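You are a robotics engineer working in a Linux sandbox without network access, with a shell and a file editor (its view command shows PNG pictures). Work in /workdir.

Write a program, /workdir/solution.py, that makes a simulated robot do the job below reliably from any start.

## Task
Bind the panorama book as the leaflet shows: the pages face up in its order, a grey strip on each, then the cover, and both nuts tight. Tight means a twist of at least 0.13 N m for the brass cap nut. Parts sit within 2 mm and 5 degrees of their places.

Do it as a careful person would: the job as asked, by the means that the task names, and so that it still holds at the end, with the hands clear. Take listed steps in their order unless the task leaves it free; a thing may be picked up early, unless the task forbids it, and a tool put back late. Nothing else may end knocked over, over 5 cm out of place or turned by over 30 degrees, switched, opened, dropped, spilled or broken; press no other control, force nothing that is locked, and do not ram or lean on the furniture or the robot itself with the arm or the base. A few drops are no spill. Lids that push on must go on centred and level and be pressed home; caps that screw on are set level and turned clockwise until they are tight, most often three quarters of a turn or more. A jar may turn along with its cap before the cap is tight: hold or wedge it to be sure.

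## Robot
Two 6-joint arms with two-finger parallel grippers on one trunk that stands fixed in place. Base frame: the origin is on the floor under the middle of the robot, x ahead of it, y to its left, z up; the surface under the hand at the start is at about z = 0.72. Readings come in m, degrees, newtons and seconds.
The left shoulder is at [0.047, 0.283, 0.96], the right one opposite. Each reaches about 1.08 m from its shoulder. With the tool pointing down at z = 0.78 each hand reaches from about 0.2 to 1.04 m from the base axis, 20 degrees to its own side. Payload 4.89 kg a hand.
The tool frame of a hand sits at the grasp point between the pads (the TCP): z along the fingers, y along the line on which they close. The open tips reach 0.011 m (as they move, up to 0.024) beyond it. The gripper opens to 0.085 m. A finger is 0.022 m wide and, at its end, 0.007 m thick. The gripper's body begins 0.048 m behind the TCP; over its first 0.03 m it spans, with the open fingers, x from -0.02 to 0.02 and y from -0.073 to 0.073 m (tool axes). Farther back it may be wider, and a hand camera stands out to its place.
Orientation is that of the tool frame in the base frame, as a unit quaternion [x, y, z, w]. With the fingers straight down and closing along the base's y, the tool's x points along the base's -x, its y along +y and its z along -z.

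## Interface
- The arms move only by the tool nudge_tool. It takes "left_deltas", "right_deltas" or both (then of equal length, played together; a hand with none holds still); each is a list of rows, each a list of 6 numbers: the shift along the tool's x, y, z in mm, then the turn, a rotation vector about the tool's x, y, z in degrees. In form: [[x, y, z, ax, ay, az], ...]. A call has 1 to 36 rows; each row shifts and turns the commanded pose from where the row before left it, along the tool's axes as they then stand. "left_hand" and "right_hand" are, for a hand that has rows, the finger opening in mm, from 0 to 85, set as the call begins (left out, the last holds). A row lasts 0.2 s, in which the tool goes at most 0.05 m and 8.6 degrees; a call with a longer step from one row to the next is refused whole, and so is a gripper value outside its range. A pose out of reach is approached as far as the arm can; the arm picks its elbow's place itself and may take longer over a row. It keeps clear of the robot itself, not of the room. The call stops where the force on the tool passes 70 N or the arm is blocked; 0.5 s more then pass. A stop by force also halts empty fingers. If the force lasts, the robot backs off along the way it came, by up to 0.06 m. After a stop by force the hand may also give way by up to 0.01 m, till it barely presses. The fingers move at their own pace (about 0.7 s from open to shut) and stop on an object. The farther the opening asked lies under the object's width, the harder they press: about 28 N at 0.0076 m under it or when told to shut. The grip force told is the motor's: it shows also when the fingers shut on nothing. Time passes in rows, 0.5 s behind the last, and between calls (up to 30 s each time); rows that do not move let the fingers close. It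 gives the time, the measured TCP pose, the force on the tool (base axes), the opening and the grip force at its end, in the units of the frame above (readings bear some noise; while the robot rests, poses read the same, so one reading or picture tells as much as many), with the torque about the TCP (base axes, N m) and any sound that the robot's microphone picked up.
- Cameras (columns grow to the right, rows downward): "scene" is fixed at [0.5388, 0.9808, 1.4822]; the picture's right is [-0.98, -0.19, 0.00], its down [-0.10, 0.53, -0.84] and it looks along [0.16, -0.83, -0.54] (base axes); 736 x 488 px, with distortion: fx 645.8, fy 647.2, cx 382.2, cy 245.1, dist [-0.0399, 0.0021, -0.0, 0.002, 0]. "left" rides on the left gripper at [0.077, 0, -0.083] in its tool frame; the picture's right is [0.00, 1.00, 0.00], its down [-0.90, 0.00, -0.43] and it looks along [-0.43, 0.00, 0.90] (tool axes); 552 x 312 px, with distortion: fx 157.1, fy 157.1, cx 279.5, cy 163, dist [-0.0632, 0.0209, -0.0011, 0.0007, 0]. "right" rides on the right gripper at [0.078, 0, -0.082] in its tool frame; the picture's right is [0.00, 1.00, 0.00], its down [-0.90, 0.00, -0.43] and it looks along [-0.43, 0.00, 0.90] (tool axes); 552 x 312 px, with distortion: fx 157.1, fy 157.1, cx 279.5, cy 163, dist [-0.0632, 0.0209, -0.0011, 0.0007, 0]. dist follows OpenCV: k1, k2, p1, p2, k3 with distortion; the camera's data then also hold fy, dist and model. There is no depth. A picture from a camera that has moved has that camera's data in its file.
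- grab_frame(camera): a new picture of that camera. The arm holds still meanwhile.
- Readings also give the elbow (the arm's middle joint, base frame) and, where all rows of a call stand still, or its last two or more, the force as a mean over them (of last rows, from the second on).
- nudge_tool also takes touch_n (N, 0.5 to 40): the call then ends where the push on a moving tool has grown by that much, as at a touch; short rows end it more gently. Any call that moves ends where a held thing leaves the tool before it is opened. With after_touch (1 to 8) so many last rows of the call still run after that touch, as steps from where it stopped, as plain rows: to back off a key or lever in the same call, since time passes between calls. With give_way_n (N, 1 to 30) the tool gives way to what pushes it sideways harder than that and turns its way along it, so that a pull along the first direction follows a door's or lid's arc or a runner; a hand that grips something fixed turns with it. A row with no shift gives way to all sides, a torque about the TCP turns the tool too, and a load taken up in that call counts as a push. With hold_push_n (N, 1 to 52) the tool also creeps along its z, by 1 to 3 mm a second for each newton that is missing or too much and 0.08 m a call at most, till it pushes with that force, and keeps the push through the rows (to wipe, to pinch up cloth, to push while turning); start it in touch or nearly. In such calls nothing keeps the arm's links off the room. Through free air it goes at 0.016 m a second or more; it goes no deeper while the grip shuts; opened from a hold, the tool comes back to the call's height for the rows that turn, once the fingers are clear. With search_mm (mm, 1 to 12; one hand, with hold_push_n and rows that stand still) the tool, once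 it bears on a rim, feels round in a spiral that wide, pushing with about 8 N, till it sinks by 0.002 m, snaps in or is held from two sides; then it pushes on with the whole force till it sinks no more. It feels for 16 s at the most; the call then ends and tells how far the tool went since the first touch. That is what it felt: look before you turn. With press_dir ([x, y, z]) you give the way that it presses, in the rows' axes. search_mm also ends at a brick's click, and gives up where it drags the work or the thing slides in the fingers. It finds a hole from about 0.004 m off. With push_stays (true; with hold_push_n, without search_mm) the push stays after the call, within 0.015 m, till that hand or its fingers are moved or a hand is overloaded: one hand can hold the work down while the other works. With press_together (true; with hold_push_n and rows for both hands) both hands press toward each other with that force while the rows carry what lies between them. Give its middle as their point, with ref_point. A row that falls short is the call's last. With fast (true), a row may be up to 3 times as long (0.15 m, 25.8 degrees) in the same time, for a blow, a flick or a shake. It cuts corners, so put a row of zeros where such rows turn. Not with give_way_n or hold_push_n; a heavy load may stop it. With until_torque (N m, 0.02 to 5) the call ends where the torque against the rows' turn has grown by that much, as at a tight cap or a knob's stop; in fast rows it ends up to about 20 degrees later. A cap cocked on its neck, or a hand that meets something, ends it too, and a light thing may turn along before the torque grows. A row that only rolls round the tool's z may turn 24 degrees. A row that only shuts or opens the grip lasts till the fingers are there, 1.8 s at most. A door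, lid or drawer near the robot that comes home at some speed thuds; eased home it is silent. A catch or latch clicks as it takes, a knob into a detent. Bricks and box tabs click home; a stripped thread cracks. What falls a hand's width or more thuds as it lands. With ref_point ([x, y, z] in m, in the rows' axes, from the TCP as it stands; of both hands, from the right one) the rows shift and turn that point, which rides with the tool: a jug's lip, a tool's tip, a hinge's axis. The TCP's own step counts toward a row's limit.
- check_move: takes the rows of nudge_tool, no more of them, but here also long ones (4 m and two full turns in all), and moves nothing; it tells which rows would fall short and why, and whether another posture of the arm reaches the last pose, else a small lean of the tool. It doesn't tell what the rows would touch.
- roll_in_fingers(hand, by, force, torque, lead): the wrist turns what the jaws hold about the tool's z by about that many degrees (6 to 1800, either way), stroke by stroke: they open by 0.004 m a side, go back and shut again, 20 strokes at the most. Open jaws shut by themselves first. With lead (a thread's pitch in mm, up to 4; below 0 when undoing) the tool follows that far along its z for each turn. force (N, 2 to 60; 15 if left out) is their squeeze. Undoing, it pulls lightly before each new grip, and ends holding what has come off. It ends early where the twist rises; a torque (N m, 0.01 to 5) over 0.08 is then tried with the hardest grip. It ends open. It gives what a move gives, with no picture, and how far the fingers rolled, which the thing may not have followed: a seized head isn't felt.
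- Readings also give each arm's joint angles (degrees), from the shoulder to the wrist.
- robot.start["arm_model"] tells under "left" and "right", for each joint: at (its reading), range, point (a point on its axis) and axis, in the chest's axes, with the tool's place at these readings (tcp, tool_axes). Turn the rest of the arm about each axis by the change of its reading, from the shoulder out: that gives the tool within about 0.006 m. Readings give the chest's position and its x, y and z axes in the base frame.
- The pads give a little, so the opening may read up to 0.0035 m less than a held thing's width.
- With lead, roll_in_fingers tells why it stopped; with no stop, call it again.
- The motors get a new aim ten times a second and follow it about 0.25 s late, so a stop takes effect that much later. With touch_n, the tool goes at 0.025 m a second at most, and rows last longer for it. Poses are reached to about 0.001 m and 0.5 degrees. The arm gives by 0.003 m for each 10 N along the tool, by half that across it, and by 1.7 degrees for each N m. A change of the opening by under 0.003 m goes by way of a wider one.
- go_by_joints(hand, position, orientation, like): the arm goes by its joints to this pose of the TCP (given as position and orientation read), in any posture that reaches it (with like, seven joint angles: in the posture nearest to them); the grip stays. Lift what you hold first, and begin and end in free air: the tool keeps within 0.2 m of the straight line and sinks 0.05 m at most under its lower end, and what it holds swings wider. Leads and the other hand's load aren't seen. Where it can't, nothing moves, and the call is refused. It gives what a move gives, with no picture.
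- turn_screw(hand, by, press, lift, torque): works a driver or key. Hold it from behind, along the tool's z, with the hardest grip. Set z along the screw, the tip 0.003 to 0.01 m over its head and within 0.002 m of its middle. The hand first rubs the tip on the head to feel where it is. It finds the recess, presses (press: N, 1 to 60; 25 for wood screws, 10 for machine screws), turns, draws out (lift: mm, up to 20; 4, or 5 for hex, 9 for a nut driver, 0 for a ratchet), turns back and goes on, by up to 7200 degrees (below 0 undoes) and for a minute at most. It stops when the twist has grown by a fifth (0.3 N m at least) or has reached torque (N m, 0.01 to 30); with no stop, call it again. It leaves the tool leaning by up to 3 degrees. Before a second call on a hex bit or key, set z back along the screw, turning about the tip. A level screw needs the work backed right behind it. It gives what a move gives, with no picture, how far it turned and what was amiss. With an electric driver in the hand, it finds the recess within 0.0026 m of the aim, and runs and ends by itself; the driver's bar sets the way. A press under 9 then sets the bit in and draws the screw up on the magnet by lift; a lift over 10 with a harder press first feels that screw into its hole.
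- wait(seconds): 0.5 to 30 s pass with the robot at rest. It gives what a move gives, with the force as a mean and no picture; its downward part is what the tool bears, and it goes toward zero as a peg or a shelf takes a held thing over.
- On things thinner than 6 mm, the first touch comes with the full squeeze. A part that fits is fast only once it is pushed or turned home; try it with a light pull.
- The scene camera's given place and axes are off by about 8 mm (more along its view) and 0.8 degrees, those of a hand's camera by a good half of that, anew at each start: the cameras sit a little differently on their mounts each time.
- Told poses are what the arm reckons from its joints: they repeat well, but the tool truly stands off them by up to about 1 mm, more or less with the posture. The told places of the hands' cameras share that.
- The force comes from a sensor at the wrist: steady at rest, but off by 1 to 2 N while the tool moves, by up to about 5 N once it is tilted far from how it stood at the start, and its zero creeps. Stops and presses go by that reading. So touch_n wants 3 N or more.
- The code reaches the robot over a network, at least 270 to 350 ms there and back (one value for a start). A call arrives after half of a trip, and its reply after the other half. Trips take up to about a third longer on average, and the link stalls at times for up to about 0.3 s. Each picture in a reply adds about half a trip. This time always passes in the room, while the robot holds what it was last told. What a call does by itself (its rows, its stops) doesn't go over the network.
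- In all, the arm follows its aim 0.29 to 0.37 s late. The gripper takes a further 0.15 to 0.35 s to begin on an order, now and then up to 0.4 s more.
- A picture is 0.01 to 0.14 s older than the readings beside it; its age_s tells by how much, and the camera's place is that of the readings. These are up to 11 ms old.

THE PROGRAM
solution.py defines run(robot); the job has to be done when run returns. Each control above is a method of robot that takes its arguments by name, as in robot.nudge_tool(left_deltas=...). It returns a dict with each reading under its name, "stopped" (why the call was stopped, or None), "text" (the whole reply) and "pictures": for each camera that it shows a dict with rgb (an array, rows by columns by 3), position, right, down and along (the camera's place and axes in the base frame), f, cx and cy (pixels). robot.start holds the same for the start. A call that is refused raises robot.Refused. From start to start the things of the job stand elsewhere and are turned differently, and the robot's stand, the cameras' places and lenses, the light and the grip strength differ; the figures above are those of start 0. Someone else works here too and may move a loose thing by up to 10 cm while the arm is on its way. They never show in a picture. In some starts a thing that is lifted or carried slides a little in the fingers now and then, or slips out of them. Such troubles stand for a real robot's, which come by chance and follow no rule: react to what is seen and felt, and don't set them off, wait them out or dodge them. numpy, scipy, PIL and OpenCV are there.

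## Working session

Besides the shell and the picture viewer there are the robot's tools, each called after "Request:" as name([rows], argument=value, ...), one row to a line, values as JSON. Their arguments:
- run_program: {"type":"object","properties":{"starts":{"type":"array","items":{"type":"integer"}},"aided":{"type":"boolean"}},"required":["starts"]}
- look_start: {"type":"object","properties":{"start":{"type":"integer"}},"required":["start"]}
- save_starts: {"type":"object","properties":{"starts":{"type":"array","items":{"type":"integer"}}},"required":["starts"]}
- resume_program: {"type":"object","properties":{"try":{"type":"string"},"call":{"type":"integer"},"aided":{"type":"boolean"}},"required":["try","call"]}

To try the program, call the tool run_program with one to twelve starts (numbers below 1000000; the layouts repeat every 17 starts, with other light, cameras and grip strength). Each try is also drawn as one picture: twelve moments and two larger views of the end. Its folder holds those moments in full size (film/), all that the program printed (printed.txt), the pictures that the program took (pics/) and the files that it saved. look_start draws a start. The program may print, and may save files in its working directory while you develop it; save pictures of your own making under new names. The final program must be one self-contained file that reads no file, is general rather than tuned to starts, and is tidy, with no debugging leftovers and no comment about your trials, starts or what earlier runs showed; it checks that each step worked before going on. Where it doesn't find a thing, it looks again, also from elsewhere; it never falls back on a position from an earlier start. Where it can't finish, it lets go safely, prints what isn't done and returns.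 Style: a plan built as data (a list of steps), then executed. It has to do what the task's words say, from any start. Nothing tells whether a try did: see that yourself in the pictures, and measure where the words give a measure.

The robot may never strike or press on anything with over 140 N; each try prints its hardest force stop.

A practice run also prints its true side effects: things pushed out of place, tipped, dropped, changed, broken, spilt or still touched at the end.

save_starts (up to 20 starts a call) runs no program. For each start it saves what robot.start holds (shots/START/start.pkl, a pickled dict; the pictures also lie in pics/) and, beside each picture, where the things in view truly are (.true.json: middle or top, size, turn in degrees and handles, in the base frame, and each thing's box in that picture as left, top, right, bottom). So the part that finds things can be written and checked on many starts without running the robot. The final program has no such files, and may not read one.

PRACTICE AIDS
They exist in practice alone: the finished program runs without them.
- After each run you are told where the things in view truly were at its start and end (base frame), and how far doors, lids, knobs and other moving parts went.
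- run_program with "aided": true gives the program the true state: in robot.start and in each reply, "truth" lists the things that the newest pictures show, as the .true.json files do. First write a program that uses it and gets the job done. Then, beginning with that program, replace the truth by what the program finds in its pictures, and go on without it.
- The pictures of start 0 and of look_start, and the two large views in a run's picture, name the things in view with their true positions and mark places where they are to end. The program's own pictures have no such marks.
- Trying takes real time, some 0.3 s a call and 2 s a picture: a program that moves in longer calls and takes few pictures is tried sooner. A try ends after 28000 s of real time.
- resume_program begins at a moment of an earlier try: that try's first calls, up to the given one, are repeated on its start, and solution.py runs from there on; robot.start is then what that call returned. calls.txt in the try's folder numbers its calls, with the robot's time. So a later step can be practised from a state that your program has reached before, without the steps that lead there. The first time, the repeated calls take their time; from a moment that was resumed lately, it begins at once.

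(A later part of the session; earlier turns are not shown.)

```bash
cd /workdir; ls; wc -l src/*.py; ls dev; cat src/10_base.py
```

```text
dev
pics
runs
shots
solution.py
src
start0
v
  119 src/10_base.py
  250 src/20_camera.py
  268 src/30_shapes.py
  280 src/35_scene.py
  143 src/40_arm.py
  147 src/45_grasps.py
  663 src/50_job.py
 1870 total
cache
collect.py
ds.py
e1.py
e2.py
e3.py
e4.py
e5.py
e6.py
e6_base.py
e7.py
ed.py
exp_base.py
lg.sh
map.py
mk.py
mount0.pkl
mount3.pkl
mount5.pkl
mount6.pkl
rec.py
rl.py
sheet.py
src_019
src_v1
t1.py
t10.py
t11.py
t12.py
t13.py
t14.py
t15.py
t16.py
t17.py
t18.py
t19.py
t2.py
t20.py
t21.py
t22.py
t23.py
t24.py
t25.py
t26.py
t3.py
t4.py
t5.py
t6.py
t7.py
t8.py
t9.py
v0.py
"""Binds the panorama book: five pages with a strip on each, the cover, two cap nuts.

The hand cameras are calibrated on the spot, the loose parts are found by colour and measured by
fitting their edges, and each step of PLAN is then picked, threaded on the posts and checked.
Lengths are in mm and poses are 4 x 4 matrices in the base frame unless said otherwise.
"""
import copy
import itertools
from dataclasses import dataclass, replace
from functools import cached_property

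import cv2
import numpy as np
from scipy.optimize import least_squares
from scipy.spatial.transform import Rotation

PAGE_ORDER = ("red", "yellow", "green", "blue", "purple")
PLAN = [{"do": "survey"},
        *({"do": "thread", "part": part} for page in PAGE_ORDER for part in (page, "strip")),
        {"do": "thread", "part": "cover"},
        *({"do": "screw", "post": post} for post in (0, 1)),
        *({"do": "tighten", "post": post} for post in (1, 0, 1)),
        {"do": "withdraw"}]

TABLE = 720.0
UP = np.array([0.0, 0.0, 1.0])


class Trouble(Exception):
    """A step did not work out as it should."""


# ---------------------------------------------------------------------------------- geometry

def pose(position=(0, 0, 0), axes=None):
    matrix = np.eye(4)
    matrix[:3, 3] = position
    if axes is not None:
        matrix[:3, :3] = axes
    return matrix


def turn(axis, degrees):
    return pose(axes=Rotation.from_euler(axis, degrees, degrees=True).as_matrix())


def twist(vector):
    """The pose for a shift and a rotation vector (radians)."""
    return pose(vector[:3], Rotation.from_rotvec(vector[3:6]).as_matrix())


def untwist(matrix):
    return np.r_[matrix[:3, 3], Rotation.from_matrix(matrix[:3, :3]).as_rotvec()]


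def inverse(matrix):
    return pose(-matrix[:3, :3].T @ matrix[:3, 3], matrix[:3, :3].T)


def apply(matrix, points):
    return np.asarray(points, float) @ matrix[:3, :3].T + matrix[:3, 3]


def shifted(matrix, shift):
    return pose(shift) @ matrix


def levelled(matrix, height):
    return pose(np.r_[matrix[:2, 3], height]) @ turn("z", heading(matrix))


def distance(first, second):
    return np.linalg.norm((first - second)[:3, 3])


def unit(vectors):
    return vectors / np.maximum(np.linalg.norm(vectors, axis=-1, keepdims=True), 1e-12)


def wrap(degrees):
    return (degrees + 180.0) % 360.0 - 180.0


def heading(matrix):
    return np.degrees(np.arctan2(matrix[1, 0], matrix[0, 0]))


def slope(matrix):
    """Angle between the pose's z axis and the vertical, whichever way up."""
    return np.degrees(np.arccos(min(1.0, abs(matrix[2, 2]))))


def lattice(*axes):
    return np.stack(np.meshgrid(*axes, indexing="ij"), -1).reshape(-1, len(axes)).astype(float)


def corners(box):
    return lattice(box[0:2], box[2:4], box[4:6])


FINGERS_DOWN = turn("y", 180)


def tool_pose(position, yaw, lean=(0.0, 0.0)):
    """Fingers down, turned by yaw, then leant by a level rotation vector (radians)."""
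    return twist(np.r_[position, lean, 0.0]) @ turn("z", yaw) @ FINGERS_DOWN


def yaw_and_lean(tool):
    axis = np.cross(-UP, tool[:3, 2])
    lean = unit(axis) * np.arccos(np.clip(-tool[2, 2], -1, 1))
    return heading(twist(np.r_[0, 0, 0, -lean]) @ tool @ FINGERS_DOWN), lean[:2]


def tip_reach(opening):
    """How far the finger tips stand beyond the TCP; they swing forward as they close."""
    return float(np.interp(opening, (0, 16, 26, 40, 48, 56, 63, 70, 78, 85),
                           (24.0, 24.3, 23.8, 22.5, 21.3, 19.8, 18.2, 16.3, 13.6, 10.8)))
```

```bash
cd /workdir; cat src/40_arm.py src/45_grasps.py
```

```text
# -------------------------------------------------------------------------------------- arms

WRIST_LIMIT = 168.0


class Arm:
    """One arm with its gripper and camera. `aim` follows the pose that the arm is told."""

    def __init__(self, robot, side):
        self.robot, self.side, self.reading = robot, side, robot.start
        model = robot.start["arm_model"][side]
        joints = (np.array(model["point"]) + robot.start["chest position"]) * 1000
        across = np.array(model["axis"][1])
        links = np.diff(joints[2:5], axis=0)
        self.base = joints[0]
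        self.span = np.linalg.norm(links - np.outer(links @ across, across), axis=1).sum()
        self.offset = (joints[5] - joints[0]) @ across
        self.wrist_link = abs((joints[6] - joints[5]) @ model["axis"][5])
        self.hand_length = np.linalg.norm((np.array(model["tcp"]) - model["point"][6]) * 1000) + self.wrist_link
        self.aim = self.measured()
        self.camera = Camera(robot.start["pictures"][side], self.aim)
        self.load = None

    def measured(self):
        axes = Rotation.from_quat(self.reading[self.side + "_orientation"]).as_matrix()
        return pose(np.array(self.reading[self.side + "_position"]) * 1000, axes)

    @property
    def opening(self):
        return self.reading[self.side + "_gripper_width"] * 1000

    @property  # DEV
    def torque(self):  # DEV
        return self.reading[self.side + "_ft_torque"][2]  # DEV
  # DEV
    @property  # DEV
    def force(self):  # DEV
        return np.array(self.reading[self.side + "_wrist_force"])  # DEV
  # DEV
    @property
    def holds(self):
        return bool(self.load) and abs(self.opening - self.load.width) < 3 and self.reading[self.side + "_grip_force"] > 5

    def posture(self, tool):
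        """Spare reach, turn of the last joint, bearing of the arm and the two wrist centres."""
        along = tool[:3, 2]
        outer = tool[:3, 3] - self.hand_length * along
        ray = (outer - self.base)[:2]
        bearing = np.arctan2(ray[1], ray[0]) - np.arcsin(self.offset / np.linalg.norm(ray))
        ahead = np.array([np.cos(bearing), np.sin(bearing), 0.0])
        across = np.array([-ahead[1], ahead[0], 0.0])
        link = unit(np.array([-along[2] * across[1], along[2] * across[0],
                              along[0] * across[1] - along[1] * across[0]]))
        inner = outer - self.wrist_link * link
        spare = self.span - np.hypot((inner - self.base) @ ahead, inner[2] - self.base[2])
        roll = np.degrees(np.arctan2(-link @ tool[:3, 1], -link @ tool[:3, 0]))
        return spare, roll, np.degrees(bearing), inner, outer

    def reaches(self, tool, spare=3.0):
        room, roll = self.posture(tool)[:2]
        return room >= spare and abs(roll) <= WRIST_LIMIT

    def outward(self, point):
        return unit(np.r_[(point - self.base)[:2], 0.0])

    def drawn_in(self, tool, spare=3.0):
        """The pose, moved toward the shoulder as far as it takes to be within reach."""
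        for _ in range(4):
            lack = spare - self.posture(tool)[0]
            if lack > 0:
                tool = shifted(tool, -lack * self.outward(tool[:3, 3]))
        return tool

    def between(self, start, end, step, angle):
        """Poses from start to end; the wrist turns the way that its joint allows."""
        ends = []
        for tool in (start, end):
            yaw, lean = yaw_and_lean(tool)
            _, roll, bearing = self.posture(tool)[:3]
            ends.append(np.r_[tool[:3, 3], roll + bearing + wrap(yaw - roll - bearing), lean])
        change = ends[1] - ends[0]
        swing = np.hypot(change[3], np.degrees(np.linalg.norm(change[4:])))
        count = max(1, int(np.ceil(max(np.linalg.norm(change[:3]) / step, swing / angle))))
        states = (ends[0] + change * i / count for i in range(1, count))
        return [self.drawn_in(tool_pose(s[:3], s[3], s[4:]), 1.0) for s in states] + [end]

    def path(self, *targets, step=44.0):
        poses = [self.aim]
        for target in targets:
            poses += self.between(poses[-1], target, step, 7.5)
        return poses

    def follow(self, path, opening=None, **options):
        """Goes along the poses. Returns why the arm stopped short, or None."""
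        if opening is not None:
            options[self.side + "_hand"] = float(np.clip(opening, 0, 85))
        while len(path) > 1:
            part, path = path[:37], path[36:]
            steps = [untwist(inverse(a) @ b) for a, b in zip(part, part[1:])]
            options[self.side + "_deltas"] = [np.r_[s[:3], np.degrees(s[3:])].round(4).tolist() for s in steps]
            self.reading = self.robot.nudge_tool(**options)
            self.aim = part[-1]
            if self.reading["stopped"] or distance(self.measured(), self.aim) > 8:
                self.aim = self.measured()
                return self.reading["stopped"] or "fell short"
        return None

    def move(self, *targets, opening=None, step=44.0):
        path = self.path(*targets, step=step)
        reason = self.follow(path + path[-1:], opening)
        if reason:
            raise Trouble(f"the {self.side} arm stopped: {reason}")

    def feel(self, target, slow=8.0, force=3.5):
        """Goes straight to the target, the last mm slowly. Tells whether it touched something."""
        way = (target - self.aim)[:3, 3]
        near = shifted(target, -unit(way) * min(slow, np.linalg.norm(way)))
        if self.follow(self.path(near, step=4.0) + self.between(near, target, 1.0, 2.0), touch_n=force) is None:
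            return False
        self.aim = shifted(target, unit(way) * (unit(way) @ (self.measured() - target)[:3, 3]))
        return True

    def press(self, opening=None):
        """Keeps a light push along the fingers for a moment, or while they move."""
        self.follow([self.aim] * 4, opening, hold_push_n=4)
        self.aim = self.measured()

    def roll(self, degrees, step, **options):
        """Turns the hand about its own axis. Returns why it stopped short, or None."""
        angles = np.linspace(0, degrees, int(abs(degrees) / step) + 2)
        return self.follow([self.aim @ turn("z", angle) for angle in angles], **options)

    def lift(self, height, step=10.0):
        self.move(self.drawn_in(shifted(self.aim, UP * height)), step=step)

    def grip(self, opening):
        self.move(opening=opening)

    def look(self):
        picture = self.robot.grab_frame(camera=self.side)["pictures"][self.side]
        view = View(picture, self.camera, self.opening, self.measured()[:3, 3])
        self.aim = self.aim @ twist(0.3 * untwist(inverse(self.aim) @ view.tool))
        return view

# ------------------------------------------------------------------------------------ grasps

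def gripper_points(opening, closed=None):
    """Points on the gripper's underside in the tool frame, over all the way that its fingers close."""
    closed = opening if closed is None else closed
    tip, half = tip_reach(closed), opening / 2
    finger = np.vstack([lattice(np.linspace(-11, 11, 5), np.linspace(closed / 2, half + 7.5, 4), [tip]),
                        lattice((-11, 0, 11), (half, half + 7.5), (tip - 7, tip - 14)),
                        lattice((-15, 0, 15), (half + 10, half + 20), (tip - 22, tip - 34)),
                        lattice((-20, 20), (12, 42, 73), [-45])])
    return np.vstack([finger, finger * (1, -1, 1), lattice((60, 97), (-20, 0, 20), (-58, -100))])


def stacked(axes, positions):
    places = np.tile(np.eye(4), (len(axes), 1, 1))
    places[:, :3, :3], places[:, :3, 3] = axes, positions
    return places


class Relief:
    """How high the things on the table stand, mm by mm."""

    ORIGIN, SIZE = np.array([400, -800]), np.array([900, 1600])

    def __init__(self, things):
        heights = np.full(self.SIZE, TABLE, np.float32)
        for thing in things:
            normal = thing.pose[:3, 2]
            for box in thing.shape.solids:
                points = apply(thing.pose, corners(box)) - (*self.ORIGIN, 0)
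                low, high = (np.clip(bound[:2].round().astype(int), 0, self.SIZE) for bound in (points.min(0), points.max(0) + 1))
                if np.all(high > low):
                    outline = cv2.convexHull(((points[:, :2] - low)[:, ::-1] * 16).astype(np.int32))
                    inside = cv2.fillConvexPoly(np.zeros(high - low, np.uint8), outline, 1, shift=4)
                    cells = lattice(*map(range, low, high)).reshape(*(high - low), 2)
                    top = np.minimum(points[1, 2] - (cells - points[1, :2]) @ normal[:2] / normal[2], points[:, 2].max())
                    window = heights[low[0]:high[0], low[1]:high[1]]
                    window[:] = np.maximum(window, inside * top)
        self.maps = {0: heights}

    def room(self, places, points, margin):
        """For each pose, how far the lowest of the points stays above all that is within the margin."""
        if margin not in self.maps:
            disc = np.linalg.norm(lattice(*[range(-margin, margin + 1)] * 2), axis=1) < margin + 0.5
            self.maps[margin] = cv2.dilate(self.maps[0], disc.reshape(2 * margin + 1, -1).astype(np.uint8))
        places = np.float32(places)
        x, y, z = (places[..., axis, :3] @ np.float32(points).T + places[..., axis, 3:] for axis in range(3))
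        rows, columns = (np.clip(c - first + 0.5, 0, size - 1).astype(int) for c, first, size in zip((x, y), self.ORIGIN, self.SIZE))
        return (z - self.maps[margin][rows, columns]).min(-1)


@dataclass
class Span:
    """Two opposite edges to take a part by: their y, their heights, and how low the tips should go."""
    sides: tuple
    tops: tuple
    level: float
    cost: float = 0.0


SPANS = {colour: [Span((-Y, Y), (PAGE, HINGE), -1.5), Span((-Y, 10), (PAGE, PAGE), HINGE, 1.0)] for colour in PAGE_ORDER}
SPANS.update(strip=[Span((-8, 8), (STRIP, STRIP), -1.5)], cover=[Span((-Y, Y), (COVER, COVER), -1.5)],
             nut=[Span((-NUT_RADIUS, NUT_RADIUS), (NUT, NUT), 3.0)])
# The gap between a pad and the part on the way down, the margin kept to other things, and the cost.
APPROACHES = ((5.0, 4, 0.0), (3.0, 2, 0.8), (1.5, 1, 2.5), (1.2, 0, 6.0))


@dataclass
class Grasp:
    """A way to take a thing. `lands` tells if the tips go down on something, `hold` is the thing's pose in the tool frame."""
    thing: Thing
    tool: np.ndarray
    width: float
    opening: float
    lands: bool
    cost: float
    hold: np.ndarray


def grasps(thing, relief):
    """The ways to take a thing by two opposite edges without touching others."""
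    if thing.kind == "nut":
        grid = lattice([0], range(0, 360, 10), (0, -6, 6, -12, 12), range(-40, 41, 8), [0])
    else:
        rolls = np.r_[0, -5, 5, -10, 10, np.degrees(np.arctan2(-thing.pose[2, 1], thing.pose[2, 2])) * np.array([0.75, 1])]
        grid = lattice(range(-60, 61, 5), [0], rolls, range(-40, 41, 8), (0, 180))
    offset, spin, roll, pitch, flip = grid.T
    spun = Rotation.from_euler("z", spin, degrees=True)
    axes = (spun * Rotation.from_euler("XYZ", np.c_[roll, pitch, flip], degrees=True)).as_matrix() @ FINGERS_DOWN[:3, :3]
    along = axes[:, :, 2]
    lean = np.degrees(np.arccos(np.clip(-along @ thing.pose[2, :3], -1, 1)))
    corner = np.abs(np.tan(np.radians(pitch))) * (thing.kind != "nut")
    found = []
    for span, (gap, margin, tightness) in itertools.product(SPANS[thing.kind], APPROACHES):
        def point(y, z):
            return spun.apply(np.c_[offset, np.full((len(offset), 2), (y, z))])

        middle = point(np.mean(span.sides), (np.mean(span.tops) + max(span.level, 0)) / 2)

        def depth(y, z):
            return np.sum((point(y, z) - middle) * along, 1)

        if span.level == HINGE:
            wanted = depth(span.sides[1], HINGE) - 11 * corner - (gap + 7.5) * np.sin(np.radians(np.maximum(-roll, 0)))
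        else:
            wanted = np.maximum(*(depth(y, span.level) for y in span.sides)) - 7 * corner
        widths = np.ptp(span.sides) * np.cos(np.radians(roll)) + (min(span.tops) - max(span.level, 0)) * np.abs(np.sin(np.radians(roll)))
        reached, room, tools = wanted.copy(), np.zeros(len(grid)), np.zeros((len(grid), 4, 4))
        for width in np.unique(widths):
            chosen = np.flatnonzero((widths == width) & (lean < 45))
            points = gripper_points(width + 2 * gap, width)
            for _ in range(3):
                reached[chosen] += np.minimum(room[chosen], 0) / np.cos(np.radians(lean[chosen]))
                tools[chosen] = thing.pose @ stacked(axes[chosen], middle[chosen] + (reached[chosen, None] - tip_reach(width)) * along[chosen])
                room[chosen] = relief.room(tools[chosen], points, margin)
        bites = np.array([(reached + 7 * corner - depth(y, top)) * -along[:, 2] for y, top in zip(span.sides, span.tops)])
        bite = bites.min(0) / (2.5 if thing.kind == "nut" else 1)
        costs = (span.cost + tightness + (offset / 32) ** 2 + (pitch / 22) ** 2 + (lean / 40) ** 2 + np.minimum((roll / 7) ** 2, 5 + np.abs(roll) / 8)
                 + 0.8 * np.maximum(3.3 - bite, 0) ** 2)
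        for k in np.flatnonzero((lean < 45) & (room > -0.2) & (bite > 1.0) & (bites.max(0) < 32)):
            found.append(Grasp(thing, tools[k], widths[k], widths[k] + 2 * gap, room[k] < 1 or span.level == HINGE, costs[k],
                               inverse(tools[k]) @ thing.pose @ turn("z", spin[k])))
    return found


def pinches(thing, relief):
    """The ways to take a strip that leans on something by its faces, which sets it on edge."""
    if thing.kind != "strip" or abs(thing.pose[2, 1]) < 0.4:
        return []
    side, found = np.sign(thing.pose[2, 1]), []
    for offset, flip, (gap, margin, tightness) in itertools.product(range(-50, 51, 10), (0, 180), APPROACHES):
        edge = pose(apply(thing.pose, (offset, 8 * side, 0))) @ turn("z", heading(thing.pose)) @ pose((0, -4 * side, 1))
        tool = edge @ pose((0, 0, tip_reach(STRIP) - 8)) @ turn("z", flip) @ FINGERS_DOWN
        raised = max(0.0, -relief.room(tool, gripper_points(8 + 2 * gap, 6), margin))
        if raised < 6:
            tool = shifted(tool, UP * raised)
            upright = edge @ turn("x", 90 * side) @ pose((-offset, -8 * side, -STRIP / 2))
            cost = 3 + tightness + (offset / 32) ** 2 + raised / 3
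            found.append(Grasp(thing, tool, STRIP, 8 + 2 * gap, raised > 0, cost, inverse(tool) @ upright))
    return found


def finger_zone(kind):
    """Points on the ground beside a part that must be free if it is to be taken by its middle."""
    half = SHAPES[kind].corners[:, 1].max()
    return lattice(range(-15, 16, 5), np.r_[half:half + 16:4, -half:-half - 16:-4], [0])
```

```bash
cd /workdir; sed -n 1,340p src/50_job.py
```

```text
# ----------------------------------------------------------------------- moving about, looking

PARK = {"left": tool_pose((500, 600, 1020), 0), "right": tool_pose((500, -600, 1020), 0)}
# Where each camera looks down from to survey the table: x, y, yaw and outward lean.
SURVEY = {"right": ((600, -430, 0, 0), (740, -430, 0, 0), (840, -430, 0, 15), (830, -170, 0, 18),
                    (730, -170, 0, 0), (600, -170, 0, 0), (720, -290, 90, 0), (760, -160, -90, 0)),
          "left": ((600, 280, 0, 0), (740, 280, 0, 0), (840, 280, 0, 15), (810, 50, 0, 22),
                   (720, 50, 0, 0), (600, 50, 0, 0), (720, 40, 90, 0), (760, 220, -90, 0))}
# Each new survey is made from elsewhere: its shift in x and y, and its height.
SURVEY_SHIFTS = ((0, 0, 975), (-20, 60, 960), (10, -50, 990))
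WIDE = 85.0


def fmt(matrix):  # DEV
    return "(%.1f %.1f %.1f | %.1f %.1f %.1f)" % (*matrix[:3, 3], *np.degrees(untwist(matrix)[3:]))  # DEV


class Lookout:
    """Moves the two hands over the table and keeps the scene up to date."""

    def __init__(self, robot):
        self.robot = robot
        self.arms = [Arm(robot, side) for side in ("right", "left")]
        self.scene, self.books, self.surveys = None, {}, 0

    def relief(self, without=None):
        """The heights of all things but one; a strip that it hides may as well stick in it as lie under it."""
        things = self.scene.things + self.scene.stack + list(self.scene.fixed.values()) if self.scene else []
        return Relief([replace(thing, pose=shifted(thing.pose, UP * 3)) if without and thing.under == without.kind else thing
                       for thing in things if thing is not without])

    def travel(self, arm, target, opening=None):
        """Takes the hand to the target, no higher over the things than it has to go."""
        for other in self.arms:
            if other is not arm:
                self.park(other)
        points = np.vstack([gripper_points(width) for width in (arm.opening, opening or arm.opening)]
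                           + ([apply(arm.load.hold, arm.load.shape.sole)] if arm.load else []))
        relief = self.relief()
        for back, rise in itertools.product((0, 40, 120), range(0, 160, 10)):
            height = (max if arm.load else min)(arm.aim[2, 3], target[2, 3]) + rise
            first, second = (arm.drawn_in(shifted(end, (-back, 0, max(height - end[2, 3], 0)))) for end in (arm.aim, target))
            room = relief.room([first] + arm.between(first, second, 6.0, 3.0), points, 4)
            if room.min() > 12 or (len(room) < 6 and room.min() > max(2, min(room[0], room[-1]) - 1)):
                break
        arm.move(first, second, target, opening=opening, step=30.0 if arm.load else 44.0)

    def park(self, arm):
        if distance(arm.aim, PARK[arm.side]) > 20:
            arm.move(arm.drawn_in(shifted(arm.aim, (-20, 0, max(0, 900 - arm.aim[2, 3]))), 10), PARK[arm.side])

    def viewpoints(self, arm, centre, yaw):
        """Two poses from which the hand's camera sees a place well."""
        relief = self.relief()
        for back, lean, turned in itertools.product((0, 50, 120, 250), np.radians(range(0, 46, 5)), (0, 180)):
            outward = arm.outward(centre)
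            frame = twist(np.r_[centre - back * outward, lean * np.cross(outward, UP)]) @ turn("z", yaw + turned)
            tools = [frame @ pose((52, y, 78)) @ FINGERS_DOWN for y in (-55, 55)]
            rooms = relief.room(tools, gripper_points(WIDE), 4)
            tools = [shifted(tool, UP * max(0, 14 - room)) for tool, room in zip(tools, rooms)]
            if rooms.min() > -60 and all(arm.reaches(tool, 6) for tool in tools):
                return sorted(tools, key=lambda tool: distance(tool, arm.aim))
        raise Trouble("there is no place to look from")

    def look_from(self, arm, tools):
        views = []
        for tool in tools:
            self.travel(arm, tool, WIDE)
            views.append(arm.look())
        return views

    def inspect(self, arm, thing, yaw=None):
        yaw = yaw_and_lean(arm.aim)[0] if yaw is None else yaw
        views = self.look_from(arm, self.viewpoints(arm, thing.centre, yaw))
        self.scene.review(thing, views)
        print("inspect", arm.side[0], thing.kind, thing.centre.round(), "->", [(t.centre.round(1).tolist(), round(slope(t.pose)), round(t.score, 2)) for t in self.scene.things if t.closeups is views])  # DEV
        return views

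    def sweep(self, arm):
        tools = []
        for x, y, yaw, lean in SURVEY[arm.side]:
            place = np.array([x, y, 0.0]) + SURVEY_SHIFTS[self.surveys % len(SURVEY_SHIFTS)]
            tool = tool_pose((0, 0, 0), yaw, np.radians(lean) * np.cross(arm.outward(place), UP)[:2])
            tools.append(arm.drawn_in(shifted(tool, place - (tool @ arm.camera.told)[:3, 3]), 8))
        return self.look_from(arm, tools)

    def survey(self):
        """Looks over the whole table; the first time, it also calibrates the cameras and finds the book."""
        sweeps = [self.sweep(arm) for arm in self.arms]
        views = sum(sweeps, [])
        self.surveys += 1
        if not self.scene:
            for arm, own in zip(self.arms, sweeps):
                arm.camera.calibrate(own)
            scene = Scene(views)
            if "book" not in scene.fixed:
                raise Trouble("the book is not to be seen")
            self.scene = scene
        self.scene.update(views)
        print("survey", [(t.kind[:3], *t.centre[:2].round().astype(int).tolist(), round(t.score, 1)) for t in self.scene.things])  # DEV
        if not self.books:
            self.measure_book()

    def measure_book(self):
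        """Measures the book with each arm that can work on it, from where it will do that."""
        for arm in self.arms[::-1]:
            book = self.scene.fixed["book"]
            tools = [book.pose @ turn("z", flip) @ pose((0, y, POST + 26)) @ FINGERS_DOWN for flip in (0, 180) for y in (-35, 35)]
            tools = [arm.drawn_in(tool, 6) for tool in tools]
            if max(np.linalg.norm((tool - book.pose)[:2, 3]) for tool in tools) < 80:
                views = self.look_from(arm, tools)
                if self.scene.stack:
                    book = Thing("book", self.posts_in(views, book.pose), book.score)
                else:
                    book = measure(book, views, 0.5)
                self.scene.fixed["book"], self.books[arm.side] = book, book.pose
                print("book", arm.side, fmt(book.pose), "%.2f" % book.score, fmt(inverse(book.pose) @ self.posts_in(views, book.pose)))  # DEV
        if not self.books:
            raise Trouble("the book is out of reach")

    def posts_in(self, views, book):
        """The book's pose, going by what is left to be seen of its posts."""
        shape = copy.copy(SHAPES["book"])
        shape.set_edges(posts(self.scene.level))
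        return fit_edges(shape, book, views, shape.play * SLIDING)


# ---------------------------------------------------------------------------- handling the parts

SQUEEZE = 5.5
# How far a held part may lie from where it is thought to be: if all went well, and if it slid.
HELD_PLAY = np.r_[2.0, 0.3, 0.7, np.radians((1.0, 0.5, 0.3))]
SLID_PLAY = np.r_[5.0, 0.4, 3.0, np.radians((3.0, 6.0, 0.4))]
# What detours cost, on the scale of the grasps.
RELAY, DRAG, ASIDE, RETRY = 6.0, 11.0, 14.0, 4.0


@dataclass
class Load:
    """A held part: its pose in the tool frame as last seen, and as it was when it last moved there."""
    kind: str
    width: float
    hold: np.ndarray
    anchor: np.ndarray

    @property
    def shape(self):
        return SHAPES[self.kind]


@dataclass
class Move:
    """The next thing to do to a loose part: to take it by a grasp, or to drag it by a shift."""
    cost: float
    arm: Arm
    thing: Thing
    tool: np.ndarray
    grasp: Grasp = None
    shift: np.ndarray = None


class Handler(Lookout):
    """Gets parts into a hand, by way of moving them or others first if it has to."""

    def __init__(self, robot):
        super().__init__(robot)
        self.failures = []

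    def fetch(self, kind, takers, usable):
        """Ends with a part of this kind in one of the takers' hands, held in a usable way."""
        surveyed = False
        for _ in range(14):
            move = self.next_move(kind, usable)
            if not surveyed and (not move or (move.cost > DRAG and len(self.scene.of_kind(kind)) < self.missing(kind))):
                self.survey()
                surveyed = True
            elif not move:
                break
            elif not move.thing.seen_by(move.arm.camera):
                self.inspect(move.arm, move.thing, yaw_and_lean(move.tool)[0])
            elif not move.grasp:
                self.drag(move)
            else:
                self.pick(move.arm, move.grasp)
                if move.thing.kind == kind and usable(move.arm, move.arm.load, self.relief()):
                    return move.arm
                self.put_down(move.arm, takers if move.thing.kind == kind else self.arms)
        raise Trouble(f"found no {kind} part that can be taken")

    def missing(self, kind):
        return {"strip": len(PAGE_ORDER), "nut": 2}.get(kind, 1) - sum(thing.kind == kind for thing in self.scene.stack)

    def next_move(self, kind, usable):
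        """The cheapest move toward taking such a part; what lies on the book goes first."""
        things = self.scene.on_book() or self.scene.of_kind(kind)
        moves = [move for thing in things for move in self.moves(thing, usable if thing.kind == kind else None)]
        print("  moves", [(m.thing.kind[:3], int(m.thing.centre[1]), m.arm.side[0], "g" if m.grasp else "d", round(m.cost, 1)) for m in sorted(moves, key=lambda m: m.cost)[:4]])  # DEV
        return min(moves, key=lambda move: move.cost, default=None)

    def moves(self, thing, usable, depth=0):
        """What can be done to take a thing, or to clear the way to it."""
        others = self.scene.lying_on(thing) if depth < 2 else []
        moves = [] if others else self.own_moves(thing, usable)
        if not others and not depth and all(move.cost > ASIDE for move in moves):
            zone = thing.shape.sole * (1, 1, 0)
            others = [other for other in self.scene.of_kind(*RISE)
                      if other is not thing and Relief([other]).room(thing.pose, zone, 12) < -1]
        return moves + [replace(move, cost=move.cost + ASIDE) for other in others for move in self.moves(other, None, depth + 1)]

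    def own_moves(self, thing, usable):
        def retries(tool):
            return RETRY * sum(distance(tool, failed) < 12 for failed in self.failures)

        relief, whole = self.relief(thing), self.relief()
        options = grasps(thing, relief) + pinches(thing, relief)
        options = sorted(((grasp.cost + retries(grasp.tool), grasp) for grasp in options), key=lambda pair: pair[0])
        moves = []
        for arm in self.arms:
            bias = (8 * max(0.0, 0.65 - thing.score) - 0.002 * arm.posture(tool_pose(thing.centre, 0))[0]
                    - 1.0 * thing.seen_by(arm.camera)
                    - 1.0 * any(lies_on(thing, other) for other in self.scene.of_kind(*RISE) if other is not thing))
            best = None
            for cost, grasp in options:
                if best and cost + bias >= best.cost:
                    break
                if arm.reaches(grasp.tool, 6):
                    direct = not usable or usable(arm, Load(thing.kind, grasp.width, grasp.hold, grasp.hold), whole)
                    if direct or not best:
                        best = Move(cost + bias + RELAY * (not direct), arm, thing, grasp.tool, grasp)
            if not best or best.cost > DRAG:
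                moves += [replace(move, cost=move.cost + bias + retries(move.tool)) for move in self.drags(arm, thing, relief)]
            moves += [best] if best else []
        return moves

    def drags(self, arm, thing, relief):
        """The shortest way, if there is one, to slide a part to where the fingers get round it."""
        shape = thing.shape
        flat = levelled(thing.pose, apply(thing.pose, shape.corners)[:, 2].min())
        if thing.kind == "nut" or abs(thing.pose[2, 0]) > 0.25:
            return []
        for length, angle in itertools.product((20, 35, 50, 70, 95, 120, 145), sorted(range(-180, 180, 15), key=lambda a: abs(abs(a) - 90))):
            shift = length * (flat @ turn("z", angle))[:3, 0]
            end = shifted(flat, shift)
            way = [shifted(flat, shift * share) for share in np.linspace(5 / length, 1, length // 5)]
            if (relief.room(way, shape.sole, 0).min() > -2.5 and relief.room(end, finger_zone(thing.kind), 2) > -2.5
                    and self.scene.inside_table(apply(end, shape.sole)[None]).mean() > 15
                    and any(other.posture(tool_pose(end[:3, 3] + UP * 25, 0))[0] > 10 for other in self.arms)):
                for lean, x, y, flip in itertools.product(np.radians(range(0, 41, 8)), (0, -15, 15, -30, 30), (0, -3, 3, -5, 5), (0, 180)):
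                    point = apply(thing.pose, (x, y, shape.top))
                    tool = (tool_pose(point + UP * 11 * np.sin(lean), heading(flat) + flip, lean * np.cross(arm.outward(point), UP)[:2])
                            @ pose((0, 0, -tip_reach(0))))
                    tools = [shifted(tool, shift * share) for share in np.linspace(0, 1, 8)]
                    if arm.reaches(tools[0], 6) and arm.reaches(tools[-1], 6) and relief.room(tools, gripper_points(0), 2).min() > 0.5:
                        return [Move(DRAG + length / 50 + lean, arm, thing, tool, shift=shift)]
        return []

    def drag(self, move):
        """Sets the shut fingers on a part and slides it along."""
        arm, thing = move.arm, move.thing
        print("drag", thing.kind, arm.side, fmt(thing.pose), move.shift.round(), fmt(inverse(thing.pose) @ move.tool @ FINGERS_DOWN))  # DEV
        self.failures.append(move.tool)
        self.travel(arm, arm.drawn_in(shifted(move.tool, UP * 25)), 0)
        self.home_in(arm, shifted(move.tool, UP * 12), 1.0)
        touched = arm.feel(shifted(arm.aim, -UP * 20), slow=14)
        print("  touch", touched, fmt(inverse(move.tool) @ arm.measured()))  # DEV
        if touched:
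            down = arm.aim[:3, :3].T @ -UP
            arm.follow(arm.path(arm.aim, arm.aim, shifted(arm.aim, move.shift), step=2.5), hold_push_n=6, press_dir=down.tolist())
            arm.aim = arm.measured()
            print("  dragged", fmt(inverse(move.tool) @ arm.measured()), arm.force.round(1), arm.reading["stopped"])  # DEV
            thing.pose = shifted(thing.pose, move.shift)
        arm.lift(25)
        self.forget_closeups()
        self.inspect(arm, thing)

    def forget_closeups(self):
        for thing in self.scene.things:
            thing.closeups = ()

    def home_in(self, arm, target, tolerance=0.45):
        """Brings the tool, or the holes of the part that it holds, right over their places."""
        for slack in (0.0, 0.0, 0.1, 0.2, 0.35, 0.5, np.inf):
            view = arm.look()
            hold, points = np.eye(4), [(0, 0, tip_reach(arm.opening))]
            if arm.load:
                self.see_load(arm, view)
                hold, points = arm.load.hold, hole_places(arm.load.kind)
            errors = apply(view.tool @ hold, points) - apply(target, points)
            print("    home", errors.round(1).tolist())  # DEV
            if max(np.linalg.norm(errors[:, :2], axis=1).max(), np.abs(errors[:, 2]).max() - 0.8) < tolerance + slack:
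                return
            correction = untwist(inverse(view.tool) @ target @ inverse(hold))
            arm.move(arm.aim @ twist(correction * np.r_[np.where(np.abs(correction[:3]) < 2, 0.7, 1), 0.8, 0.8, 0.8]))

    def pick(self, arm, grasp):
        thing = grasp.thing
        print("pick", thing.kind, arm.side, fmt(thing.pose), "%.2f" % thing.score, "cost %.1f w %.0f/%.0f" % (grasp.cost, grasp.width, grasp.opening), grasp.lands, fmt(inverse(grasp.hold) @ FINGERS_DOWN))  # DEV
        self.forget_closeups()
        self.travel(arm, arm.drawn_in(grasp.tool @ pose((0, 0, -25))), grasp.opening)
        views = self.scene.masked([arm.look()], thing)
        place = fit_edges(thing.shape, thing.pose, views, thing.shape.play * SLIDING)
        shown, score = rate(Thing(thing.kind, place), views)
        print("  last look", fmt(inverse(thing.pose) @ place), "%.2f %.2f" % (shown, score))  # DEV
        if distance(place, thing.pose) > 3 or (shown > 0.4 and score < 0.5 * min(thing.score, 1)):
            raise Trouble(f"the {thing.kind} part has moved")
        tool = place @ inverse(thing.pose) @ grasp.tool
        self.failures.append(tool)
        if grasp.opening - grasp.width < 5 or grasp.width == STRIP:
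            self.home_in(arm, tool @ pose((0, 0, -18)), 0.5)
        else:
            arm.move(tool @ pose((0, 0, -18)))
        self.close_on(arm, grasp, tool)
        hold = shifted(grasp.hold, (inverse(arm.measured()) @ tool)[:3, 3] * (1, 0, 1))
        print("  grip %.1f" % arm.opening, arm.reading[arm.side + "_grip_force"], fmt(inverse(tool) @ arm.measured()), arm.force.round(1))  # DEV
        arm.load = Load(thing.kind, grasp.width, hold, hold)
        if not arm.holds:
            arm.load = None
            arm.grip(grasp.opening)
            raise Trouble(f"the fingers missed the {thing.kind} part")
        if self.scene.holder(thing):
            self.draw_out(arm, thing)
        self.scene.things.remove(thing)
        arm.lift(25, step=6.0)
        if grasp.width > STRIP:
            self.see_load(arm, arm.look())
        self.failures.pop()

    def close_on(self, arm, grasp, tool):
        """Lowers the open fingers and closes them; where their tips meet something, they keep in touch with it."""
        growth = tip_reach(grasp.width) - tip_reach(grasp.opening)
        goal = arm.aim @ pose((0, 0, 18))
        if not arm.feel(goal @ pose((0, 0, (growth + 4) * grasp.lands)), slow=11):
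            arm.move(goal @ pose((0, 0, 1.5 * grasp.lands)))
            print("  no touch", fmt(inverse(tool) @ arm.measured()), "growth %.1f" % growth)  # DEV
            return arm.grip(grasp.width - SQUEEZE)
        print("  touch", fmt(inverse(tool) @ arm.measured()), "growth %.1f" % growth)  # DEV
        arm.press()
        print("  press", fmt(inverse(tool) @ arm.measured()), arm.force.round(1))  # DEV
```

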